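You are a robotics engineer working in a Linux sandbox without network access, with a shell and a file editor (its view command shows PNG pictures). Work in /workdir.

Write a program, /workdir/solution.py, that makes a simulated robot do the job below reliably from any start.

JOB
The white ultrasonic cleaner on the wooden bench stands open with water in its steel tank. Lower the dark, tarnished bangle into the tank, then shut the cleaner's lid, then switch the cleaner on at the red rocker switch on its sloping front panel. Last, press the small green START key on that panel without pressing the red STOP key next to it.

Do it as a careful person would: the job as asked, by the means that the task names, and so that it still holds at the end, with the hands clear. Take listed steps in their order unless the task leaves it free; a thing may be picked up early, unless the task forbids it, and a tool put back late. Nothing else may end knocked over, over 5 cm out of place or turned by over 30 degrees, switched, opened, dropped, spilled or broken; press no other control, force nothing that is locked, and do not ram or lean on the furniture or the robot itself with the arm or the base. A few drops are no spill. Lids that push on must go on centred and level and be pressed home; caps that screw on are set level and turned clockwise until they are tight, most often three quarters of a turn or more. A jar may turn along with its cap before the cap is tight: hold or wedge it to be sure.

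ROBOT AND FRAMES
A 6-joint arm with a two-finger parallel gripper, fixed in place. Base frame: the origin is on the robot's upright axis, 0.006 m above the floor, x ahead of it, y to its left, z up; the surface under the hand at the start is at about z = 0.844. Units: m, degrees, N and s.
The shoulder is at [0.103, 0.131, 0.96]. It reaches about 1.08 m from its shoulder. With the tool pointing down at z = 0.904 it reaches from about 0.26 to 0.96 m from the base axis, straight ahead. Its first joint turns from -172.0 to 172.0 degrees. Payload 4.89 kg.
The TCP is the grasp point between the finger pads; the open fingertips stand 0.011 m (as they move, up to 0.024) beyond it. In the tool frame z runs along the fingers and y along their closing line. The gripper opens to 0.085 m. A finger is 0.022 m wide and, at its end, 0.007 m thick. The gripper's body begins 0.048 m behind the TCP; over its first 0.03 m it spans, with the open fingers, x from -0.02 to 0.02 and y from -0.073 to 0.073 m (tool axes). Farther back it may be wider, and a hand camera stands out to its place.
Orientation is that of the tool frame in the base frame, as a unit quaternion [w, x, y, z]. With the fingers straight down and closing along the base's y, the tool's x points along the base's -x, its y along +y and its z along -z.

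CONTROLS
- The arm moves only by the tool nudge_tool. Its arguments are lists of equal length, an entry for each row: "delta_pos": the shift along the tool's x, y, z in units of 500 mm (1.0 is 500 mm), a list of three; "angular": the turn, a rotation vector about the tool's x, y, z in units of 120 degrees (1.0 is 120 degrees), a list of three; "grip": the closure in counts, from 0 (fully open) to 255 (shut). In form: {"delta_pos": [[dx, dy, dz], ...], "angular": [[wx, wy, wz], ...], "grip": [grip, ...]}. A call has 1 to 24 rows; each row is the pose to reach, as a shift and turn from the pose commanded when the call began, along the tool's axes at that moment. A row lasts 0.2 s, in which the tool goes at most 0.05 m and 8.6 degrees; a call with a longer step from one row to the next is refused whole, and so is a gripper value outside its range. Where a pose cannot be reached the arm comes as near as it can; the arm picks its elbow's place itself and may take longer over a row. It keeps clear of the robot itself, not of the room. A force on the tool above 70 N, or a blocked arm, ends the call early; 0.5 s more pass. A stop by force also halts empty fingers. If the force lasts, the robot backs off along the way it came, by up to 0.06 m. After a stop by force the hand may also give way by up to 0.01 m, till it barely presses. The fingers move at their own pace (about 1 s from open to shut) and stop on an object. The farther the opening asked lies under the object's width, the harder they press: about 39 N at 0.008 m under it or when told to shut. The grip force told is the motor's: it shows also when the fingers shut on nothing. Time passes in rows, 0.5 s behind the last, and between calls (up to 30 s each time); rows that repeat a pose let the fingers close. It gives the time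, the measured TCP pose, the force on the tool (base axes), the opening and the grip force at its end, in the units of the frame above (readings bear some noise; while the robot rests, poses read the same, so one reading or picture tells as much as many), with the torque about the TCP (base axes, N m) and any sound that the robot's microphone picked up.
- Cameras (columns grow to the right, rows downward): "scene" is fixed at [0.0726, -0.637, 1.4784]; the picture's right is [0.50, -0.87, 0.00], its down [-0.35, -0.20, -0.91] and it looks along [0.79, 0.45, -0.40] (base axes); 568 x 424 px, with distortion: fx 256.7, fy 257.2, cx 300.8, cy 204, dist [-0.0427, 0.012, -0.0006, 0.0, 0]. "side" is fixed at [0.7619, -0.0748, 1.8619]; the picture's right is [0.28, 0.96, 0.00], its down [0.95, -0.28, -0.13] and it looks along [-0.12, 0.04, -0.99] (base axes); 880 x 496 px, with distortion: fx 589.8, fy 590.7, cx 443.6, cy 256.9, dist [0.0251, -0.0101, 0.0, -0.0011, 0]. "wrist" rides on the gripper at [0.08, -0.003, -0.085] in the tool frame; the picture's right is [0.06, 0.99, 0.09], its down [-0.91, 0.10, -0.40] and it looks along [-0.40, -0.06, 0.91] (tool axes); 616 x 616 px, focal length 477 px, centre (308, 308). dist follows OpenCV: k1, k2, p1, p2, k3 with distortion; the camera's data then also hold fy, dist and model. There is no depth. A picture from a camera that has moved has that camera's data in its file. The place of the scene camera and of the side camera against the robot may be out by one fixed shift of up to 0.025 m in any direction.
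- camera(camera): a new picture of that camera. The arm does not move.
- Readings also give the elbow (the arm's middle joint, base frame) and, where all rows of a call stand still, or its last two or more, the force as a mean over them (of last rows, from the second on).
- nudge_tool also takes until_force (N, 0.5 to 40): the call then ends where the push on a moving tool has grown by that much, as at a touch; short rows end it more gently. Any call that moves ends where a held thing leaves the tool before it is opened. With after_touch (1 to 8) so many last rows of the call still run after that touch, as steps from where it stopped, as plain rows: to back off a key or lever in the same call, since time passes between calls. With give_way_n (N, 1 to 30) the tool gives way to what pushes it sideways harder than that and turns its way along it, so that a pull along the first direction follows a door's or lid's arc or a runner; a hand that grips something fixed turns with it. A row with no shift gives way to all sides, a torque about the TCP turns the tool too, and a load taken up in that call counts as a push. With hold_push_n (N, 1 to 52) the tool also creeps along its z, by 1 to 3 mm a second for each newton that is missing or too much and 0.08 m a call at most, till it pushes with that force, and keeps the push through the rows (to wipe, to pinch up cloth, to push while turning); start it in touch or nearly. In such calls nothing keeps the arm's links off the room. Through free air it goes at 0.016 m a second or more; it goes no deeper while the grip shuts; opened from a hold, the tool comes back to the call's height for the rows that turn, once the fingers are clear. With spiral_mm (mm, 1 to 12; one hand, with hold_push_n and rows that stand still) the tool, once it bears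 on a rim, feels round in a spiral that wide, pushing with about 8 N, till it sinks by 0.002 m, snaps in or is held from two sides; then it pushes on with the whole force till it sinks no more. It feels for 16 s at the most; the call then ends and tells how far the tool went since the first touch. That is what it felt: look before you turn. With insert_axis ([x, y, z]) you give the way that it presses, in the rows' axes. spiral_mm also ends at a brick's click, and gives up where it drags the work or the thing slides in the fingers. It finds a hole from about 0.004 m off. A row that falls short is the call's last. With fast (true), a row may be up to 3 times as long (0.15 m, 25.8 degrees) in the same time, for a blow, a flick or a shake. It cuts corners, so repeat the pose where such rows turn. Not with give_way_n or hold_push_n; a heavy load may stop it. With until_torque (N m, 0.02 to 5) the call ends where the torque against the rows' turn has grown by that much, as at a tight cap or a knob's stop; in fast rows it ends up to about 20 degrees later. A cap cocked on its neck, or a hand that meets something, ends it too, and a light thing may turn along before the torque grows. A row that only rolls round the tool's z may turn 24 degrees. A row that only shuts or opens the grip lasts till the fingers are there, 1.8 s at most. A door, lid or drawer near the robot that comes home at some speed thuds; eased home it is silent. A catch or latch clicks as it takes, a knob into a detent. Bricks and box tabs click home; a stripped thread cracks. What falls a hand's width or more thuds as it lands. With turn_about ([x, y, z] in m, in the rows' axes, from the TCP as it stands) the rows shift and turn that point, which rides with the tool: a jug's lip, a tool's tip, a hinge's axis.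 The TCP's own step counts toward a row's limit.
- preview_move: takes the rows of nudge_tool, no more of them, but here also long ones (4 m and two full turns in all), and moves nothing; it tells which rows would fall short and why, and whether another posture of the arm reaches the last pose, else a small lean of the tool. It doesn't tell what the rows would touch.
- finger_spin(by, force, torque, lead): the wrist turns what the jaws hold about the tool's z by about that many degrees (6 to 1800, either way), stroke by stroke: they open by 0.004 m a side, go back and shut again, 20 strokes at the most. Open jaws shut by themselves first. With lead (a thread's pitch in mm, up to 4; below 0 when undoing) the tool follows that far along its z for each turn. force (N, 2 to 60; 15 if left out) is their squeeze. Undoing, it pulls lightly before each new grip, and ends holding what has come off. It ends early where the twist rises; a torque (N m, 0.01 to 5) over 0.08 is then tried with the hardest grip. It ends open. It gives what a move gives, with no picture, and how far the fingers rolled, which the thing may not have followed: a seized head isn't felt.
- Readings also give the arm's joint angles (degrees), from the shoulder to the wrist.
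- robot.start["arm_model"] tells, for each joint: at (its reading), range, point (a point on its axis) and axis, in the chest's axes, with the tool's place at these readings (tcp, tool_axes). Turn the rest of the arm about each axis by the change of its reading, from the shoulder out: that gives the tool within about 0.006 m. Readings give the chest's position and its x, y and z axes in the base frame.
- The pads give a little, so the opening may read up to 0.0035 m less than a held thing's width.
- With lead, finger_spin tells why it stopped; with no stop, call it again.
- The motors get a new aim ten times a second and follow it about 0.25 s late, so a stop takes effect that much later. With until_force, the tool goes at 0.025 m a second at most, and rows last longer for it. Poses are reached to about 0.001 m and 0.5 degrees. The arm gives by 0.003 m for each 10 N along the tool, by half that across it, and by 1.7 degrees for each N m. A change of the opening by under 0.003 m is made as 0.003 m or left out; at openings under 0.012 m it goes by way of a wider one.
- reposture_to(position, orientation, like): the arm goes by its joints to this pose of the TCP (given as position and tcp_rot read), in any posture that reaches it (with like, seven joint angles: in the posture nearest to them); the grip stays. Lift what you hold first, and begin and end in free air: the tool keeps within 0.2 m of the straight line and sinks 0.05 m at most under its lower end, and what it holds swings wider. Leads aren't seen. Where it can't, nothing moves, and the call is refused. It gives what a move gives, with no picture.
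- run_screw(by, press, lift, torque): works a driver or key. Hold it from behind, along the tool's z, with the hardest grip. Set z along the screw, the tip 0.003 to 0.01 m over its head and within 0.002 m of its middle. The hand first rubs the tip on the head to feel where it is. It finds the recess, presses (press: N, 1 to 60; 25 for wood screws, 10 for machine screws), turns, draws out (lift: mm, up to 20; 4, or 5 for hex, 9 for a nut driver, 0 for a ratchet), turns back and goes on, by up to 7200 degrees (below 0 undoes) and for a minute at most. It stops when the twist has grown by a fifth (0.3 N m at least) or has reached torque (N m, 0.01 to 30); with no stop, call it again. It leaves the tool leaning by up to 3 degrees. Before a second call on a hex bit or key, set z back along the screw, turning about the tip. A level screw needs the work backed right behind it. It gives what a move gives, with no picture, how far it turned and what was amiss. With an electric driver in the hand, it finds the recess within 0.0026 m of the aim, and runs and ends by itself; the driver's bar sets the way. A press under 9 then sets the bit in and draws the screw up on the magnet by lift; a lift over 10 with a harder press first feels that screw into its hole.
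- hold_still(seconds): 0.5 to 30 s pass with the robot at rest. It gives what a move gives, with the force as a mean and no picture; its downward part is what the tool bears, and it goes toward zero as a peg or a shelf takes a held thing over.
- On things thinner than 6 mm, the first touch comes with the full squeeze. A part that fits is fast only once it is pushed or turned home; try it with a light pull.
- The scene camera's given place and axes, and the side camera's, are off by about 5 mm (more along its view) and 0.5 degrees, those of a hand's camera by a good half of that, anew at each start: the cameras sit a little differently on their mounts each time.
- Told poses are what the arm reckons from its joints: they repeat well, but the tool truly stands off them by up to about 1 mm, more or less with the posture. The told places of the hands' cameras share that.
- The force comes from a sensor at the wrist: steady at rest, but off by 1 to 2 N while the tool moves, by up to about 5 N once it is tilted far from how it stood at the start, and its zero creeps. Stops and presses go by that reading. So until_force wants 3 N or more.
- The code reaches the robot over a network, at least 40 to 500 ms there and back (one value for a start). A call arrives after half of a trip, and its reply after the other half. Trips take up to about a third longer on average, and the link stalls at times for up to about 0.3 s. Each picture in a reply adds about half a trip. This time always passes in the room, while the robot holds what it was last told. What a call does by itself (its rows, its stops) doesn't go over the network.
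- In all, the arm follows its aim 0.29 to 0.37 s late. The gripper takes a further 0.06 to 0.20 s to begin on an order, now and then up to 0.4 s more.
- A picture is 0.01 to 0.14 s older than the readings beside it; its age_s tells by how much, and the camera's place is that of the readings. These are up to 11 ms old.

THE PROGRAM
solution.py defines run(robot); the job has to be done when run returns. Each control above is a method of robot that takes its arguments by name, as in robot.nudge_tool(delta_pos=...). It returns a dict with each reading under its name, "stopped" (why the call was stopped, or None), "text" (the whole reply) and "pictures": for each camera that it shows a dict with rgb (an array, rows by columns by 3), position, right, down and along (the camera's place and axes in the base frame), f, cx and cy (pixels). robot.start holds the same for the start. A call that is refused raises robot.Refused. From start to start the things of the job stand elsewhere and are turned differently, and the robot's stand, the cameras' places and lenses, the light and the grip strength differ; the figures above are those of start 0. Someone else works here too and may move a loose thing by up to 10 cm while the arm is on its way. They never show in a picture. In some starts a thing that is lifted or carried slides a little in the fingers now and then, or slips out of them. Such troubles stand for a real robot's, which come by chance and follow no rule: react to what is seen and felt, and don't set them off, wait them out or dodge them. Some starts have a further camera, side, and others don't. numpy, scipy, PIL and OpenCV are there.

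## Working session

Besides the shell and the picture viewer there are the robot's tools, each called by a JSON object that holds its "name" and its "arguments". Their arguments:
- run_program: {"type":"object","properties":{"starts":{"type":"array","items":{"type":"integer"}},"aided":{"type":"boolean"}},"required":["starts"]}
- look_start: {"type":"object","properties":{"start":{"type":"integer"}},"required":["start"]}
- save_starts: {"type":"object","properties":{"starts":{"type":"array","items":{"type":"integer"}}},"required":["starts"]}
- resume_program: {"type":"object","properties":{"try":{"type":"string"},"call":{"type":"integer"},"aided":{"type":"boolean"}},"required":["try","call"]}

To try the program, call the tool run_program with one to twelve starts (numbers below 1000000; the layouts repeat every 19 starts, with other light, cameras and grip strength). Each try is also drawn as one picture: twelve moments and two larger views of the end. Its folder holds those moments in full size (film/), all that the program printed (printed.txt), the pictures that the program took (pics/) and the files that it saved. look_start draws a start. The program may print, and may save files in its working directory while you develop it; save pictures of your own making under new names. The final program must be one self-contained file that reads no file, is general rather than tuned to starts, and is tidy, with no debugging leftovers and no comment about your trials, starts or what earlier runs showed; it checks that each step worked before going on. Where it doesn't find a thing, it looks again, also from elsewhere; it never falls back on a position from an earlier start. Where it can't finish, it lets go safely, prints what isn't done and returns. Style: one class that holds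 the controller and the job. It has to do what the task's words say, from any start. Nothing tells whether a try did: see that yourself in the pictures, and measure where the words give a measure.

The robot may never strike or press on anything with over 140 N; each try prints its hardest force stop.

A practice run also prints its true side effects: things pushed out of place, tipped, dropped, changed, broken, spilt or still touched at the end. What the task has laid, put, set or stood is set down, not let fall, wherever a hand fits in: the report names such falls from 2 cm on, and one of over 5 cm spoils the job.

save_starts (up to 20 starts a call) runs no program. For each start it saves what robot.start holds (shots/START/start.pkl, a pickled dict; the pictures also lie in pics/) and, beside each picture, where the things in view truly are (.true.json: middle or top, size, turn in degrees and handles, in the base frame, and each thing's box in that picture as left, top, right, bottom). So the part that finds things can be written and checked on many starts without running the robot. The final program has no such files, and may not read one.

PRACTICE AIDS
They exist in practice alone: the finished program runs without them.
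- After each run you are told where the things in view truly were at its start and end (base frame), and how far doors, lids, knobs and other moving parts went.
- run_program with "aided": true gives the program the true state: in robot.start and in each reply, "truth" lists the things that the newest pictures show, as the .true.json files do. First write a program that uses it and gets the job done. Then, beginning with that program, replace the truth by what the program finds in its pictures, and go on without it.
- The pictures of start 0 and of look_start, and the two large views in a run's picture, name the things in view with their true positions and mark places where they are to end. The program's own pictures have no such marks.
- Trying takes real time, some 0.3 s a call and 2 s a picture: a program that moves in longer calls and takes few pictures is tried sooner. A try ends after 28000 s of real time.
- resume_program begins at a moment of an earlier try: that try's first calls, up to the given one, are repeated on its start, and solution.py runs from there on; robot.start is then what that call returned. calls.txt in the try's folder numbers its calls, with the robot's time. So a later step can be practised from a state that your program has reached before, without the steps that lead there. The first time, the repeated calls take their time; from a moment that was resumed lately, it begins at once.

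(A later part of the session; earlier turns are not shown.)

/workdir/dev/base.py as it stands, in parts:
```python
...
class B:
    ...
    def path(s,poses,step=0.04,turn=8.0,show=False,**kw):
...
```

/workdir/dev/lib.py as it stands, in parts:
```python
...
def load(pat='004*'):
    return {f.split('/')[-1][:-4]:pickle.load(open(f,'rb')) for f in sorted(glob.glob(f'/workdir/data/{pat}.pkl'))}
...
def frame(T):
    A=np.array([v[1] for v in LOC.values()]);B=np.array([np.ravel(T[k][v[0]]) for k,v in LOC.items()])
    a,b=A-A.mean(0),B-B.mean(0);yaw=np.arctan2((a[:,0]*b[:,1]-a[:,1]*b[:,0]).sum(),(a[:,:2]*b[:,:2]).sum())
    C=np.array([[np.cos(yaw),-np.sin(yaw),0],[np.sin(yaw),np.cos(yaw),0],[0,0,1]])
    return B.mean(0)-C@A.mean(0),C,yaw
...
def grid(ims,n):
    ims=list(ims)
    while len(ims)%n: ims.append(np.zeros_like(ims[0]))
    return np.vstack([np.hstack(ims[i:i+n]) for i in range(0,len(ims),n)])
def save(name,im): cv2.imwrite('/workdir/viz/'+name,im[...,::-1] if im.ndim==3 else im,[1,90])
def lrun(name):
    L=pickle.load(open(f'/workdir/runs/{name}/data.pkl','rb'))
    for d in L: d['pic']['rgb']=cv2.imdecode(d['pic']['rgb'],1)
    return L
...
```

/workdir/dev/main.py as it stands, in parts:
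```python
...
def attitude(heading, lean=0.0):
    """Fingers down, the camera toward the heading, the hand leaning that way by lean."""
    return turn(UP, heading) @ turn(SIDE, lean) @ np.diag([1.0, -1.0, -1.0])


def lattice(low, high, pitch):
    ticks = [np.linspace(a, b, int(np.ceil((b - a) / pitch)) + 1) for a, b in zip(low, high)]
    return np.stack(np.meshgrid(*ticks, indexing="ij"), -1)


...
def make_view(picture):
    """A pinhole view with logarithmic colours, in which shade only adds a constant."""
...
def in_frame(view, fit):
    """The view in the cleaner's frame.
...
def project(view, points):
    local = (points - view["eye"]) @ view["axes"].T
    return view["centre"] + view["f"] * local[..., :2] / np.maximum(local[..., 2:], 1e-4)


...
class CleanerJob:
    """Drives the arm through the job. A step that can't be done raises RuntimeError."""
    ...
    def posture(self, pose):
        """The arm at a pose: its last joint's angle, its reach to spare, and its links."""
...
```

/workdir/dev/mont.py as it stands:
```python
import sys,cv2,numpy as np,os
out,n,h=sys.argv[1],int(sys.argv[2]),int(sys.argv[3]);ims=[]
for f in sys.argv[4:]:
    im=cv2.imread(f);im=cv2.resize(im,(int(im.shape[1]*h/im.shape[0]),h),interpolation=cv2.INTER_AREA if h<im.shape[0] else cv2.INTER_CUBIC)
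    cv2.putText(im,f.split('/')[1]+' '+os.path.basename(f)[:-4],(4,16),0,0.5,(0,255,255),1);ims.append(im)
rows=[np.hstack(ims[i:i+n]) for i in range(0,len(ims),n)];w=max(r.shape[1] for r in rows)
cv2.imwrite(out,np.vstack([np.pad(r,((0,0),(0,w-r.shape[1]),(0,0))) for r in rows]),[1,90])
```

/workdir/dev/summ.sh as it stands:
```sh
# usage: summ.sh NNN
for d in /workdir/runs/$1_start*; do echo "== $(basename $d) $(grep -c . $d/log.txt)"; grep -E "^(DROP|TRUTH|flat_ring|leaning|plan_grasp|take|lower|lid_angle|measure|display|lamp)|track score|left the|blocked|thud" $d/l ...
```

```bash
cd /workdir; sh dev/summ.sh 009
```

```text
== 009_start0 249
meas True;lid_angle 100.250;flat_ring (0.809,([ 0.2759 -0.0664 -0.0255]));TRUTH [ 0.2756 -0.0657 -0.0242] tilt 0;(h=0 tilt=0 cost=-0.49); tr 0.94 d=[-0.9 1. 0. ]; tr 0.85 d=[-1.1 1.1 0. ]; tr 0.76 d=[1.7 1. 0. ];take True;
  DROP at [ 0.1729 -0.0413 0.125 ];low False;flat_ring (0.767,([ 0.2058 -0.0304 -0.0255]));TRUTH [ 0.2047 -0.0299 -0.0242] tilt 0;(h=-10 tilt=0 cost=-0.49); tr 0.89 d=[-1.8 0.9 0. ]; tr 0.75 d=[1.6 0.8 0. ]; tr 0.70 d=[2. 1.1 0. ];take True;
  DROP at [ 0.1556 -0.0234 0.125 ];low False;flat_ring (0.745,([ 0.2916 -0.0231 -0.0255]));flat_ring (0.808,([ 0.2916 -0.0229 -0.0255]));leaning_ring (0.798,([ 0.2915 -0.023 -0.0287],[-0.0707 -0.1399 0.9876]));TRUTH [ 0.2916 -0.022 -0.0242] tilt 180;flat_ring (0.831,([ 0.2922 -0.0227 -0.0255]));TRUTH [ 0.2916 -0.022 -0.0242] tilt 180;(h=-140 tilt=10 cost=-0.32); tr 0.78 d=[-0.4 1.2 0. ]; tr 0.76 d=[-0.4 0.7 0. ]; tr 0.67 d=[-0.8 1.1 0. ];take True;
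  DROP at [ 0.1337 -0.0174 0.125 ];low False;flat_ring (0.636,([ 0.2949 -0.0352 -0.0255]));flat_ring (0.835,([ 0.2952 -0.0351 -0.0255]));leaning_ring (0.750,([ 0.2945 -0.0356 -0.0255],[-0.0428 -0.0721 0.9965]));TRUTH [ 0.2958 -0.0343 -0.0242] tilt 180;flat_ring (0.829,([ 0.296 -0.0348 -0.0255]));TRUTH [ 0.2958 -0.0343 -0.0242] tilt 180;(h=-160 tilt=18 off=[0. 0. 0.0129] cost=0.09); tr 0.81 d=[-0.2 0.6 0. ]; tr 0.79 d=[0.1 0.7 0. ]; tr 0.71 d=[-0.2 1. 0. ];take True;
  DROP at [ 0.1379 -0.021 0.125 ];low False;flat_ring (0.125,([ 0.3322 -0.0721 -0.0255]));flat_ring (0.147,([-0.0499 0.1636 -0.0255]));leaning_ring (0.486,([ 0.0311 -0.1146 0.0441],[-0.0743 0.9971 0.0145]));TRUTH [ 0.4148 -0.0728 -0.0132] tilt 13;flat_ring (0.504,([ 0.4192 -0.0728 -0.0255]));flat_ring (0.434,([ 0.4214 -0.074 -0.0255]));leaning_ring (0.689,([ 0.4137 -0.0739 -0.0146],[ 0.0765 -0.1777 0.9811]));TRUTH [ 0.4148 -0.0728 -0.0132] tilt 13;flat_ring (0.668,([ 0.4147 -0.0699 -0.0255]));flat_ring (0.400,([ 0.4177 -0.0737 -0.0255]));leaning_ring (0.771,([ 0.4137 -0.0738 -0.0151],[ 0.0711 -0.2337 0.9697]));TRUTH [ 0.4148 -0.0728 -0.0132] tilt 13;(h=-115 tilt=37 cost=-0.07); tr 0.49 d=[-0.8 0.5 0.2]; . t=214.8 n=7 4 [ 0.4114 -0.1008 0.0258] w=0.0851 gf=0 q6=-59 el=31 ['the forearm leant on something, up to 78 N', 'hardest press of base, trunk or arm so far: 76 N', 'stops so far: 1', 'stopped in row 7: the arm was blocked (forearm on something outside)'];take False;flat_ring (0.665,([ 0.4145 -0.0697 -0.0255]));flat_ring (0.393,([ 0.4169 -0.0743 -0.0255]));leaning_ring (0.772,([ 0.4136 -0.0738 -0.0154],[ 0.0748 -0.2266 0.9711]));TRUTH [ 0.4148 -0.0728 -0.0132] tilt 13;(h=-115 tilt=37 cost=-0.07); tr 0.53 d=[-0.4 1.7 0.4]; . t=237.3 n=7 4 [ 0.412 -0.1014 0.027 ] w=0.0851 gf=0 q6=-59 el=31 ['the forearm leant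 on something, up to 78 N', 'hardest press of base, trunk or arm so far: 77 N', 'stops so far: 2', 'stopped in row 7: the arm was blocked (forearm on something outside)'];take False;flat_ring (0.662,([ 0.4148 -0.07 -0.0255]));flat_ring (0.399,([ 0.4169 -0.0743 -0.0255]));leaning_ring (0.769,([ 0.4137 -0.0739 -0.0149],[ 0.0715 -0.2335 0.9697]));TRUTH [ 0.4148 -0.0728 -0.0132] tilt 13;(h=-124 tilt=29 cost=-0.19); tr 0.50 d=[-1.1 -0.7 -0.1]; . t=259.2 n=7 4 [ 0.4116 -0.0994 0.0348] w=0.0851 gf=0 q6=-48 el=26 ['the forearm leant on something, up to 79 N', 'hardest press of base, trunk or arm so far: 77 N', 'stops so far: 3', 'stopped in row 6: the arm was blocked (forearm on something outside)'];take False;flat_ring (0.675,([ 0.4147 -0.0698 -0.0255]));flat_ring (0.389,([ 0.4231 -0.0742 -0.0255]));leaning_ring (0.768,([ 0.4138 -0.0738 -0.0155],[ 0.0715 -0.2318 0.9701]));TRUTH [ 0.4148 -0.0728 -0.0132] tilt 13;(h=-115 tilt=37 cost=-0.07); tr 0.51 d=[-0.9 1. 0.3]; . t=284.2 n=7 4 [ 0.4123 -0.1021 0.0393] w=0.0851 gf=0 q6=-60 el=30 ['the forearm leant on something, up to 76 N', 'hardest press of base, trunk or arm so far: 77 N', 'stops so far: 4', 'stopped in row 7: the arm was blocked (forearm on something outside)'];take False;flat_ring (0.668,([ 0.4146 -0.07 -0.0255]));flat_ring (0.383,([ 0.4231 -0.0746 -0.0255]));leaning_ring (0.766,([ 0.4137 -0.074 -0.0154],[ 0.0713 -0.2297 0.9706]));TRUTH [ 0.4148 -0.0728 -0.0132] tilt 13;(h=-124 tilt=29 cost=-0.19); tr 0.56 d=[-0.3 0.9 0.2]; . t=306.1 n=6 4 [ 0.4111 -0.0982 0.0348] w=0.0851 gf=0 q6=-48 el=25 ['the forearm leant on something, up to 75 N', 'hardest press of base, trunk or arm so far: 77 N', 'stops so far: 5', 'stopped in row 5: the arm was blocked (forearm on something outside)'];take False;flat_ring (0.666,([ 0.4146 -0.07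 -0.0255]));flat_ring (0.402,([ 0.4167 -0.0743 -0.0255]));leaning_ring (0.768,([ 0.4135 -0.0741 -0.015 ],[ 0.075 -0.2311 0.97 ]));TRUTH [ 0.4148 -0.0728 -0.0132] tilt 13;(h=-115 tilt=37 cost=-0.07); tr 0.49 d=[-0.9 0.3 0.1]; . t=329.2 n=7 4 [ 0.4121 -0.1015 0.0393] w=0.0851 gf=0 q6=-59 el=30 ['the forearm leant on something, up to 79 N', 'hardest press of base, trunk or arm so far: 78 N', 'stops so far: 6', 'stopped in row 7: the arm was blocked (forearm on something outside)'];take False;flat_ring (0.670,([ 0.4146 -0.0702 -0.0255]));flat_ring (0.405,([ 0.4168 -0.0739 -0.0255]));leaning_ring (0.777,([ 0.4138 -0.074 -0.0153],[ 0.0815 -0.2302 0.9697]));TRUTH [ 0.4148 -0.0728 -0.0132] tilt 13;(h=-125 tilt=29 cost=-0.19); tr 0.59 d=[-0.2 0.8 0.2]; . t=351.0 n=7 4 [ 0.4102 -0.1027 0.0392] w=0.0851 gf=0 q6=-48 el=24 ['the forearm leant on something, up to 76 N', 'hardest press of base, trunk or arm so far: 78 N', 'stops so far: 7', 'stopped in row 4: the arm was blocked (forearm on something outside)']; . t=352.0 n=1 [ 0.4095 -0.1026 0.0383] w=0.0851 gf=0 q6=-49 el=24 ['the forearm leant on something, up to 19 N', 'hardest press of base, trunk or arm so far: 78 N', 'stops so far: 8', 'stopped in row 1: the arm was blocked (forearm on something outside)'];
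== 009_start1 267
meas True;lid_angle 88.500;flat_ring (0.854,([ 0.2682 -0.0484 -0.0255]));TRUTH [ 0.2675 -0.0492 -0.0261] tilt 0;(h=-90 tilt=0 cost=-0.49); tr 0.67 d=[-0.2 -1. 0. ]; tr 0.66 d=[-0.8 -0.8 0. ]; tr 0.62 d=[-2.3 -3.3 0. ];take True; . t=43.0 n=1 [ 0.1945 -0.0341 0.1254] w=0.0852 gf=0 q6=-140 el=48 ['heard: thud'];
  DROP at [ 0.1945 -0.035 0.125 ];low False;flat_ring (0.854,([ 0.232 -0.0214 -0.0255]));TRUTH [ 0.2318 -0.0216 -0.0261] tilt 0;(h=-140 tilt=0 cost=-0.49); tr 0.75 d=[-0.8 0.3 0. ]; tr 0.77 d=[-1.3 0.1 0. ]; tr 0.67 d=[-3.2 -1.3 0. ];take True;
  DROP at [ 0.1615 -0.0151 0.125 ];low False;flat_ring (0.735,([ 0.3258 -0.0099 -0.0255]));flat_ring (0.847,([ 0.3256 -0.0107 -0.0255]));(h=-90 tilt=10 cost=-0.32); tr 0.93 d=[-0.5 -0.5 0. ]; tr 0.81 d=[-0.2 0.2 0. ]; tr 0.78 d=[-0.3 0. 0. ];take True;
  DROP at [ 0.0975 -0.0181 0.16 ];low False;flat_ring (0.162,([-0.1001 0.158 -0.0255]));flat_ring (0.174,([ 0.0176 -0.2189 -0.0255]));leaning_ring (0.550,([-0.0478 -0.1165 0.043 ],[-0.0317 -0.996 0.0837]));TRUTH [ 0.3986 0.0497 -0.0261] tilt 0;flat_ring (0.200,([-0.1945 -0.2895 -0.0255]));flat_ring (0.161,([ 0.0496 -0.2674 -0.0255]));leaning_ring (0.430,([ 0.0273 -0.1131 0.0467],[-0.0428 0.9953 0.0867]));TRUTH [ 0.3986 0.0497 -0.0261] tilt 0;flat_ring (0.877,([ 0.3983 0.0501 -0.0255]));TRUTH [ 0.3986 0.0497 -0.0261] tilt 0;flat_ring (0.836,([ 0.3981 0.0499 -0.0255]));TRUTH [ 0.3986 0.0497 -0.0261] tilt 0;(h=-150 tilt=25 off=[0. 0.0325 0.0258] cost=2.06); tr 0.80 d=[ 1. -1. 0.]; tr 0.69 d=[-0.3 1.4 0. ]; tr 0.67 d=[-0.3 0.9 0. ];take True; . t=167.5 n=1 [ 0.1592 -0.0211 0.1594] w=0.0236 gf=0 q6=-143 el=46 ['heard: click, thud'];
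  DROP at [ 0.1595 -0.0217 0.16 ];low False;flat_ring (0.913,([ 0.3137 0.0079 -0.0255]));flat_ring (0.864,([ 0.3138 0.0069 -0.0255]));(h=-90 tilt=18 off=[0. 0. 0.0129] cost=0.09); tr 0.89 d=[-0.5 -0.5 0. ]; tr 0.85 d=[-0.9 -0.8 0. ]; tr 0.76 d=[-0.7 -1.4 0. ];take True;
  DROP at [ 0.1608 -0.0231 0.16 ];low False;flat_ring (0.472,([ 0.3604 -0.0074 -0.0255]));flat_ring (0.910,([ 0.3604 -0.0073 -0.0255]));leaning_ring (0.473,([ 0.0311 -0.116 0.0417],[-0.1318 0.991 0.0213]));TRUTH [ 0.361 -0.0085 -0.0261] tilt 0;flat_ring (0.859,([ 0.3605 -0.0083 -0.0255]));TRUTH [ 0.361 -0.0085 -0.0261] tilt 0;(h=-80 tilt=10 off=[ 0. -0.0325 0.0168] cost=1.18); tr 0.86 d=[-0.3 0.3 0. ]; tr 0.74 d=[-0.6 0.7 0. ]; tr 0.42 d=[-2.4 -3.2 0. ];take True; . t=242.7 n=1 [-0.0009 -0.0169 0.1585] w=0.0228 gf=0 q6=-154 el=70 ['heard: thud'];
  DROP at [ 0. -0.0163 0.16 ];low False;flat_ring (0.973,([-0.014 -0.0413 0.009 ]));(h=0 tilt=18 off=[0. 0.0325 0.0258] cost=1.94); tr 0.80 d=[ 3.4 11.4 0. ];take False;flat_ring (0.986,([0.0102 0.051 0.009 ]));TRUTH [0.0107 0.0503 0.0079] tilt 180;flat_ring (0.992,([0.0111 0.0505 0.009 ]));TRUTH [0.0107 0.0503 0.0079] tilt 180;(h=0 tilt=10 off=[ 0. -0.0325 0.0168] cost=1.18); tr 0.55 d=[ 0.8 -0.6 0. ]; tr 0.25 d=[-1.4 0.1 0. ];take False;flat_ring (0.993,([0.0106 0.0505 0.009 ]));TRUTH [0.0107 0.0503 0.0079] tilt 180;(h=10 tilt=10 off=[ 0. -0.0325 0.0168] cost=1.18); tr 0.54 d=[ 0.8 -0.4 0. ]; tr 0.22 d=[ 1.4 -0.4 0. ];take False;flat_ring (0.992,([0.0109 0.0508 0.009 ]));TRUTH [0.0107 0.0503 0.0079] tilt 180;(h=10 tilt=10 off=[ 0. -0.0325 0.0168] cost=1.18); tr 0.49 d=[ 0.7 -0.6 0. ]; tr 0.15 d=[-0.6 1.5 0. ];take False;flat_ring (0.991,([0.0109 0.0506 0.009 ]));TRUTH [0.0107 0.0503 0.0079] tilt 180;(h=10 tilt=10 off=[ 0. -0.0325 0.0168] cost=1.18); tr 0.53 d=[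 0.4 -0.3 0. ]; tr 0.22 d=[ 1.2 -0.3 0. ];take False;flat_ring (0.992,([0.011 0.0506 0.009 ]));TRUTH [0.0107 0.0503 0.0079] tilt 180;(h=0 tilt=10 off=[ 0. -0.0325 0.0168] cost=1.18); tr 0.54 d=[ 0.8 -0.6 0. ]; tr 0.24 d=[-1.2 -0.9 0. ];take False;
== 009_start4 179
meas True;lid_angle 94.000;flat_ring (0.863,([ 0.2778 -0.0641 -0.0255]));TRUTH [ 0.2781 -0.0643 -0.0252] tilt 0;(h=-130 tilt=0 cost=-0.49); tr 0.78 d=[-0.9 -0.2 0. ]; tr 0.81 d=[-0.8 -0.3 0. ]; tr 0.64 d=[-0.9 -0.2 0. ];take True; . t=49.4 n=1 [ 0.2008 -0.0462 0.1243] w=0.0851 gf=0 q6=-142 el=68 ['heard: thud'];
  DROP at [ 0.2008 -0.0464 0.125 ];low False;flat_ring (0.911,([ 0.2184 -0.0435 -0.0255]));TRUTH [ 0.2188 -0.0437 -0.0252] tilt 0;(h=0 tilt=0 cost=-0.49); tr 0.89 d=[-0.3 -0.3 0. ]; tr 0.76 d=[ 2.8 -0.2 0. ]; tr 0.69 d=[ 2.7 -1.1 0. ];take True;
  DROP at [ 0.0936 -0.0186 0.125 ];low False;flat_ring (0.758,([ 0.228 -0.0287 -0.0255]));flat_ring (0.893,([ 0.2293 -0.0285 -0.0255]));leaning_ring (0.833,([ 0.2293 -0.0287 -0.0279],[ 0.0059 -0.05 0.9987]));flat_ring (0.917,([ 0.2294 -0.0289 -0.0255]));(h=-150 tilt=0 cost=-0.49); tr 0.79 d=[-0.9 0.4 0. ]; tr 0.79 d=[-1.1 0.1 0. ]; tr 0.69 d=[-3.7 -0.9 0. ];take True; . t=122.0 n=1 [ 0.218 -0.0271 0.1256] w=0.0851 gf=0 q6=-135 el=66 ['heard: thud'];
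  DROP at [ 0.218 -0.0271 0.125 ];low False;flat_ring (0.929,([ 0.2173 -0.0273 -0.0255]));TRUTH [ 0.2166 -0.0272 -0.0252] tilt 180;(h=-10 tilt=0 cost=-0.49); tr 0.90 d=[-0.8 -0.1 0. ]; tr 0.77 d=[ 2.5 -0.4 0. ]; tr 0.74 d=[ 2.6 -1.2 0. ];take True; . t=148.6 n=1 [ 0.1225 -0.0153 0.1249] w=0.0848 gf=0 q6=-150 el=76 ['heard: click, click, thud'];
  DROP at [ 0.123 -0.0153 0.125 ];low False;flat_ring (0.837,([ 0.2067 -0.0086 -0.0255]));TRUTH [ 0.209 -0.0088 -0.0252] tilt 180;flat_ring (0.868,([ 0.209 -0.0086 -0.0255]));TRUTH [ 0.209 -0.0088 -0.0252] tilt 180;(h=-10 tilt=0 cost=-0.49); tr 0.85 d=[-1.3 -0.4 0. ]; tr 0.77 d=[ 2.5 -0.7 0. ]; tr 0.71 d=[ 2.5 -1.2 0. ];take True;
  DROP at [ 0.1778 -0.0074 0.125 ];low False;flat_ring (0.263,([ 0.3905 -0.0712 -0.0255]));flat_ring (0.200,([ 0.163 -0.0084 -0.0255]));leaning_ring (0.933,([ 0.1683 -0.0055 -0.0061],[0.6514 0.0015 0.7587]));TRUTH [ 0.1687 -0.0062 -0.0062] tilt 141;(h=-120 tilt=36 off=[0. 0. 0.0179] cost=0.31); tr 0.83 d=[-0. 0.4 0. ]; tr 0.81 d=[ 0.4 0.1 -0.3]; tr 0.70 d=[-0.5 1. 0.4];take True;
  DROP at [ 0.0353 -0.0027 0.125 ];low False;flat_ring (0.931,([ 0.0245 -0.0136 0.009 ]));TRUTH [ 0.0247 -0.0139 0.0088] tilt 180;plan_grasp None;
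== 009_start8 218
meas True;lid_angle 88.750;flat_ring (0.917,([ 0.2255 -0.0639 -0.0255]));TRUTH [ 0.2254 -0.0651 -0.0268] tilt 0;(h=-30 tilt=0 cost=-0.49); tr 0.94 d=[-0.4 -0.3 0. ]; tr 0.77 d=[ 0.3 -0.6 0. ]; tr 0.70 d=[ 2.7 -2.1 0. ];take True; . t=43.1 n=1 [ 0.1533 -0.0438 0.1263] w=0.0853 gf=0 q6=-139 el=71 ['heard: thud'];
  DROP at [ 0.1529 -0.0434 0.125 ];low False;flat_ring (0.474,([ 0.3448 -0.0901 -0.0255]));flat_ring (0.621,([ 0.3417 -0.0874 -0.0255]));leaning_ring (0.521,([ 0.027 -0.1154 0.0406],[-0.0415 0.9986 0.0342]));TRUTH [ 0.3457 -0.0901 -0.0268] tilt 0;flat_ring (0.668,([ 0.3451 -0.089 -0.0255]));flat_ring (0.607,([ 0.3448 -0.0885 -0.0255]));leaning_ring (0.726,([ 0.345 -0.0891 -0.0312],[ 0.0238 -0.0832 0.9962]));TRUTH [ 0.3457 -0.0901 -0.0268] tilt 0;(h=-40 tilt=0 cost=-0.49); tr 0.76 d=[ 0.5 -1.4 0. ]; tr 0.75 d=[ 0.4 -1.1 0. ]; tr 0.68 d=[ 0.4 -1.2 0. ];take True; . t=92.7 n=1 [ 0.1985 -0.0505 0.1252] w=0.0853 gf=0 q6=-147 el=61 ['heard: thud'];
  DROP at [ 0.1994 -0.0507 0.125 ];low False;flat_ring (0.865,([ 0.2229 -0.0719 -0.0255]));TRUTH [ 0.223 -0.0733 -0.0268] tilt 0;(h=-30 tilt=0 cost=-0.49); tr 0.95 d=[-0.2 -0.1 0. ]; tr 0.77 d=[ 0.7 -0.3 0. ]; tr 0.70 d=[ 3.2 -1. 0. ];take True;
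  DROP at [ 0.1887 -0.0612 0.125 ];low False;flat_ring (0.803,([ 0.2485 -0.0617 -0.0255]));TRUTH [ 0.2492 -0.0629 -0.0268] tilt 0;(h=-40 tilt=0 cost=-0.49); tr 0.92 d=[0.5 0.3 0. ]; tr 0.77 d=[ 1.1 -0.2 0. ]; tr 0.68 d=[ 4.1 -0.8 0. ];take True; . t=146.1 n=1 [ 0.1553 -0.0391 0.1258] w=0.0853 gf=0 q6=-134 el=69 ['heard: thud'];
  DROP at [ 0.1549 -0.0384 0.125 ];low False;flat_ring (0.852,([ 0.3033 0.0209 -0.0255]));TRUTH [ 0.3039 0.0196 -0.0268] tilt 180;flat_ring (0.887,([ 0.3035 0.021 -0.0255]));TRUTH [ 0.3039 0.0196 -0.0268] tilt 180;(h=-150 tilt=25 off=[0. 0. 0.0129] cost=0.21); tr 0.69 d=[ 0.3 -1.4 0. ]; tr 0.73 d=[-0.8 -0.5 0. ]; tr 0.62 d=[-0.9 -0.7 0. ];take True;
  DROP at [0.0913 0.0018 0.16 ];low False;flat_ring (0.912,([ 0.2593 0.079 -0.0255]));TRUTH [ 0.2595 0.0776 -0.0268] tilt 180;flat_ring (0.892,([ 0.2594 0.0795 -0.0255]));TRUTH [ 0.2595 0.0776 -0.0268] tilt 180;(h=-150 tilt=0 cost=-0.49); tr 0.78 d=[-0.1 -0.5 0. ]; tr 0.72 d=[-0.6 -0.5 0. ]; tr 0.71 d=[-0.9 -0.1 0. ];take True; . t=229.8 n=1 [0.0005 0.0002 0.1246] w=0.0853 gf=0 q6=-153 el=81 ['heard: thud'];
  DROP at [0. 0. 0.125];low False;flat_ring (0.912,([-0.0254 0.0001 0.009 ]));flat_ring (0.928,([-0.0262 0.0003 0.009 ]));leaning_ring (0.928,([-0.0261 0.0002 0.0095],[-0.0788 0.005 0.9969]));TRUTH [-0.0261 -0.0009 0.0072] tilt 180;(h=0 tilt=18 off=[0. 0. 0.0129] cost=0.09); tr 0.85 d=[3.2 0. 0. ]; tr 0.68 d=[ 3.1 -0.5 0. ]; tr 0.50 d=[ 1.9 -1.1 0. ];take True;low True;flat_ring (0.985,([-0.0057 0.0003 0.009 ]));TRUTH [-0.0047 -0.0006 0.0072] tilt 180;
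```

```bash
cd /workdir; ls runs/009_start0/film; python3 dev/mont.py viz/a.jpg 2 560 runs/009_start0/film/11*.png shots/0/pics/000_scene.png shots/0/pics/000_side.png shots/0/pics/000_wrist.png; python3 - <<'E'
import json,glob,sys
sys.path.insert(0,'/workdir/dev')
import numpy as np
from lib import frame
for s in range(0,19):
    T={}
    for f in glob.glob(f'/workdir/shots/{s}/pics/*.true.json'):
        t=json.load(open(f))
        for x in (t['things'] if isinstance(t,dict) else t): T[x['name']]=x
    o,C,yaw=frame(T)
    if s==0: print([{k:v for k,v in T[n].items() if k!='box'} for n in T if 'foil' in n and('lever' in n or n=='foil press')])
    if 'foil press lever' in T: print(s,*[np.round((np.ravel(T['foil press lever'][k])-o)@C,3) for k in('pivot','handles')],np.round((np.array([0.06,0,0.96])-o)@C,2))
E
```

```text
00_0s.png
01_15s.png
02_39s.png
03_58s.png
04_84s.png
05_105s.png
06_136s.png
07_161s.png
08_209s.png
09_249s.png
10_313s.png
11_354s.png
[{'name': 'foil press lever', 'centre': [0.467, -0.377, 1.126], 'handles': [[0.473, -0.382, 1.171]], 'moves': 'turns', 'axis': [0.66, 0.75, 0.0], 'pivot': [0.455, -0.366, 1.033], 'now': -0.0, 'shut_open': [0.0, 70.0]}]
0 [ 0.066 -0.47   0.155] [ 0.09  -0.47   0.293] [-0.47 -0.46  0.08]
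1 [ 0.068 -0.47   0.154] [ 0.091 -0.47   0.292] [-0.46 -0.45  0.08]
2 [ 0.067 -0.47   0.155] [ 0.091 -0.47   0.293] [-0.48 -0.48  0.08]
3 [ 0.066 -0.47   0.154] [ 0.09  -0.47   0.292] [-0.44 -0.44  0.08]
5 [ 0.067 -0.47   0.155] [ 0.09  -0.47   0.293] [-0.43 -0.43  0.08]
6 [ 0.066 -0.47   0.155] [ 0.09  -0.47   0.293] [-0.43 -0.39  0.08]
7 [ 0.066 -0.47   0.154] [ 0.089 -0.471  0.292] [-0.46 -0.47  0.08]
8 [ 0.065 -0.47   0.154] [ 0.09  -0.47   0.292] [-0.42 -0.41  0.07]
10 [ 0.066 -0.47   0.155] [ 0.09  -0.47   0.293] [-0.43 -0.41  0.09]
11 [ 0.066 -0.469  0.155] [ 0.09  -0.47   0.293] [-0.43 -0.4   0.07]
13 [ 0.066 -0.47   0.155] [ 0.09  -0.47   0.293] [-0.44 -0.41  0.08]
14 [ 0.066 -0.47   0.155] [ 0.089 -0.47   0.293] [-0.45 -0.46  0.07]
15 [ 0.066 -0.47   0.154] [ 0.09  -0.47   0.292] [-0.49 -0.45  0.07]
16 [ 0.065 -0.469  0.155] [ 0.089 -0.47   0.293] [-0.48 -0.47  0.07]
17 [ 0.066 -0.47   0.155] [ 0.089 -0.47   0.293] [-0.44 -0.41  0.07]
18 [ 0.066 -0.47   0.155] [ 0.09  -0.47   0.293] [-0.47 -0.44  0.08]
```

View /workdir/viz/a.jpg

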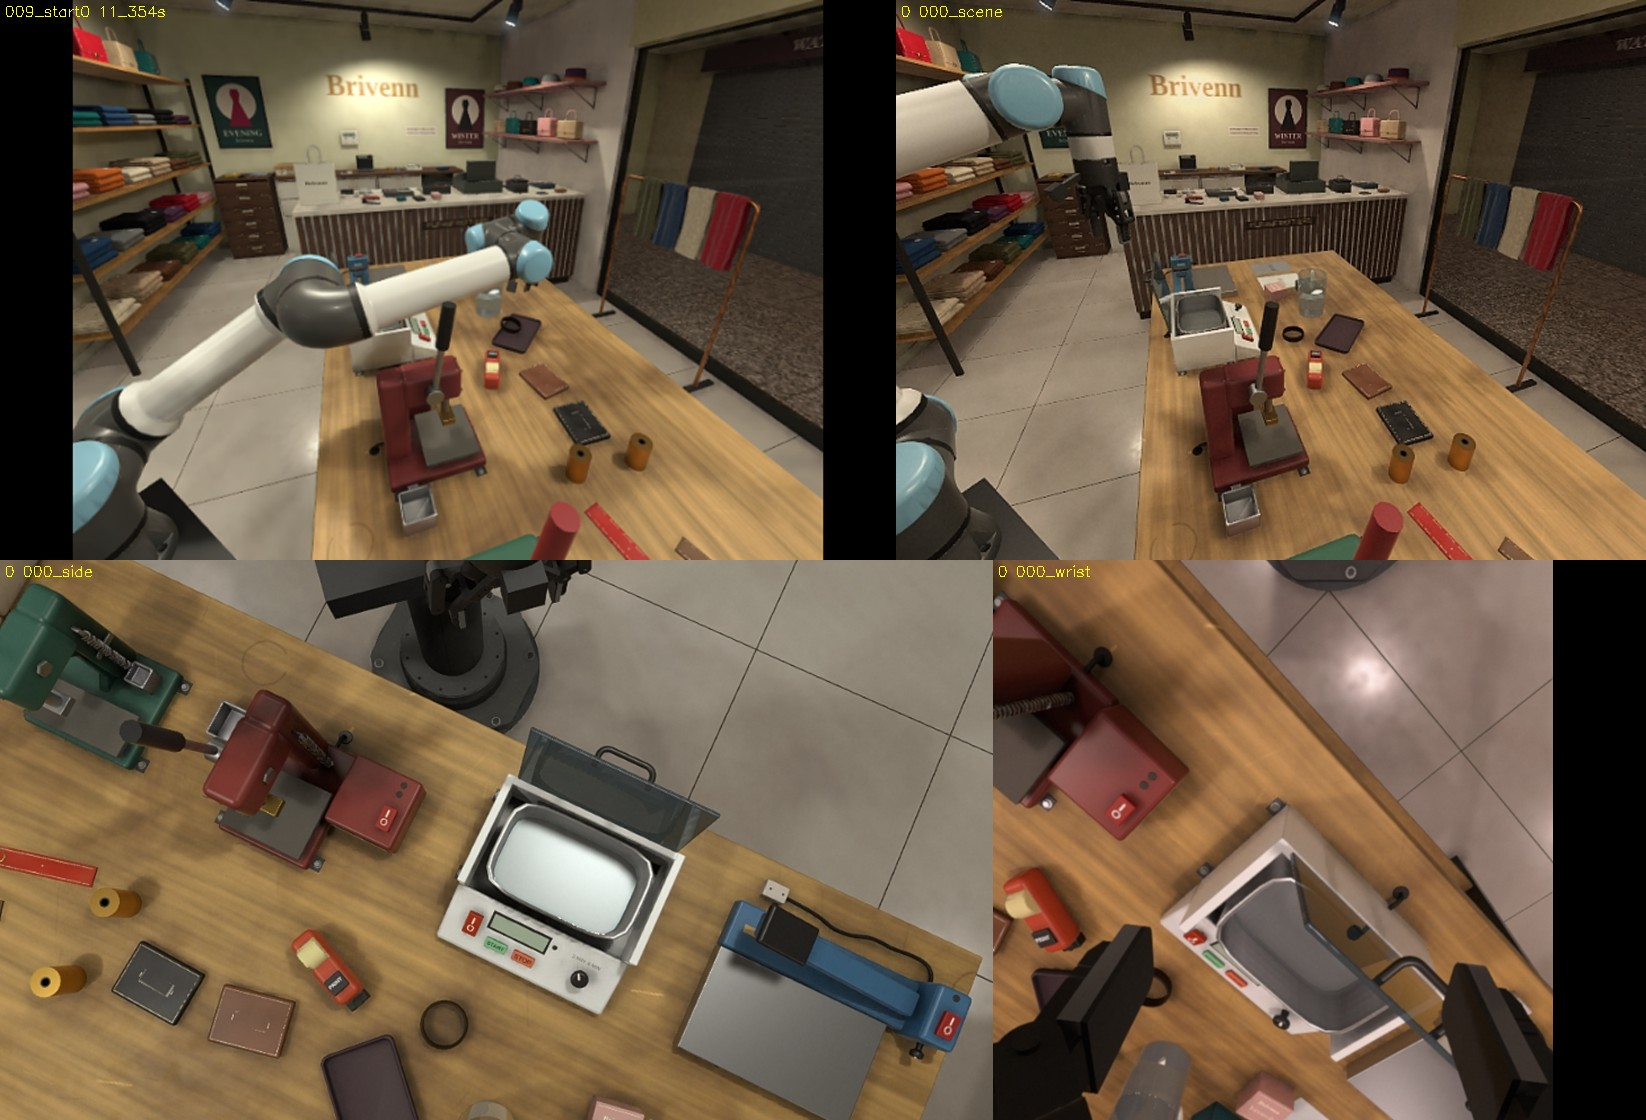

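```bash
cd /workdir/dev; cat > t8.py <<'E'
from lib import *
from main import *
import json
def start(s):
    T={}
    for f in glob.glob(f'/workdir/shots/{s}/pics/*.true.json'):
        t=json.load(open(f))
        for x in (t['things'] if isinstance(t,dict) else t): T[x['name']]=x
    return pickle.load(open(f'/workdir/shots/{s}/start.pkl','rb')),T
def dproj(p,P):
    A=np.array([p[k] for k in('right','down','along')]);K=np.array([[p['f'],0,p['cx']],[0,p.get('fy',p['f']),p['cy']],[0,0,1.]])
    return cv2.projectPoints(((P-p['position'])@A.T).reshape(-1,1,3),np.zeros(3),np.zeros(3),K,np.array(p.get('dist',[0.]*5),float))[0][:,0]
def job(s):
    st,T=start(s);o,C,yaw=frame(T)
    class R: start=st
    j=CleanerJob(R);j.fit=np.r_[o,np.degrees(yaw),np.zeros(6)];return j,T
if __name__=='__main__':
    ims=[]
    for s in(0,5,14):
        st,T=start(s);o,C,yaw=frame(T)
        for cam,z in(('scene',3),('side',2.2),('wrist',1.2)):
            p=st['pictures'][cam];im=cv2.resize(np.uint8(255*(p['rgb']/255)**0.7),None,fx=z,fy=z,interpolation=cv2.INTER_CUBIC)
            lo,hi=np.array([-0.06,-0.445,0.13]),np.array([0.1,-0.385,0.2])
            P=lattice(lo,hi,1).reshape(-1,3);q=np.int32(dproj(p,P@C.T+o)*z)
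            for a in range(8):
                for b in(1,2,4): cv2.line(im,tuple(q[a]),tuple(q[a|b]),(0,255,0),1)
            ims.append(cv2.getRectSubPix(im,(420,420),tuple(q.mean(0))))
    save('a.jpg',grid(ims,3))
    j,T=job(0)
    for p,h,l in(((0.4114,-0.1008,0.0258),-115,37),((0.4116,-0.0994,0.0348),-124,29),((0.2766,-0.0655,-0.023),0,0)):
        print(np.round([x for a,b,r in j.posture((np.array(p),attitude(h,l)))[2][2:3] for x in(a,b)],3))
E
python3 t8.py
```

```text
[[-0.103 -0.418  0.288]
 [ 0.272 -0.376  0.183]]
[[-0.105 -0.403  0.289]
 [ 0.274 -0.343  0.211]]
[[-0.135 -0.346  0.315]
 [ 0.225 -0.224  0.219]]
```

View /workdir/viz/a.jpg

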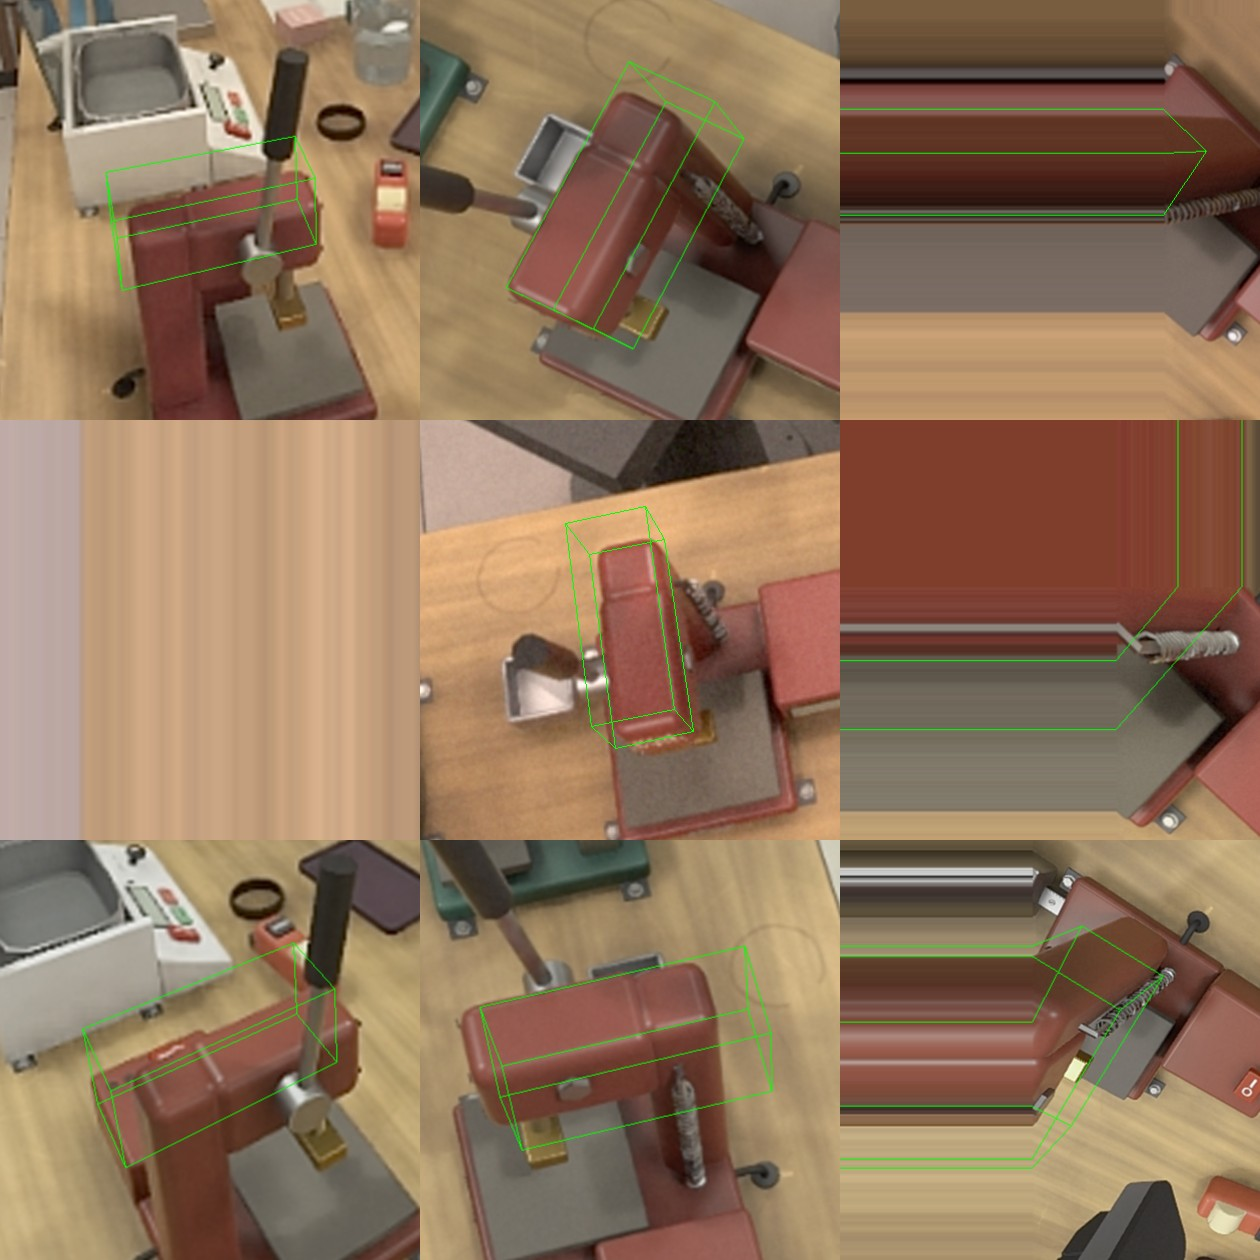

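```bash
cd /workdir/dev; cat > t9.py <<'E'
from lib import *
from main import *
L=lrun('007_start10');f=L[-1]['fit'];ims=[]
I=[d for d in L if 'inspect' in d['tag']][-2:]+[d for d in L if 'see_lid' in d['tag']][:2]
a=np.linspace(0,2*np.pi,80)+0.01
for d in I:
    v=in_frame(make_view(d['pic']),f);c=np.array([0.02,0,0.04]);s=390/(v['f']*0.15/np.linalg.norm(c-v['eye']))
    im=cv2.resize(np.uint8(255*(d['pic']['rgb']/255)**0.7),None,fx=s,fy=s,interpolation=cv2.INTER_CUBIC)
    for z,r,col in((0,0.031,(255,0,0)),(0.071,0.040,(0,255,0))):
        P=np.c_[np.sign(np.cos(a))*0.025+r*np.cos(a),np.sign(np.sin(a))*0.065+r*np.sin(a),0*a+z]
        cv2.polylines(im,[np.int32(((project(v,P)+.5)*s-.5)*16)],True,col,1,cv2.LINE_AA,4)
    ims.append(cv2.getRectSubPix(im,(700,700),tuple(project(v,c)*s)))
save('a.jpg',grid(ims,2))
E
python3 t9.py && echo ok
```

```text
ok
```

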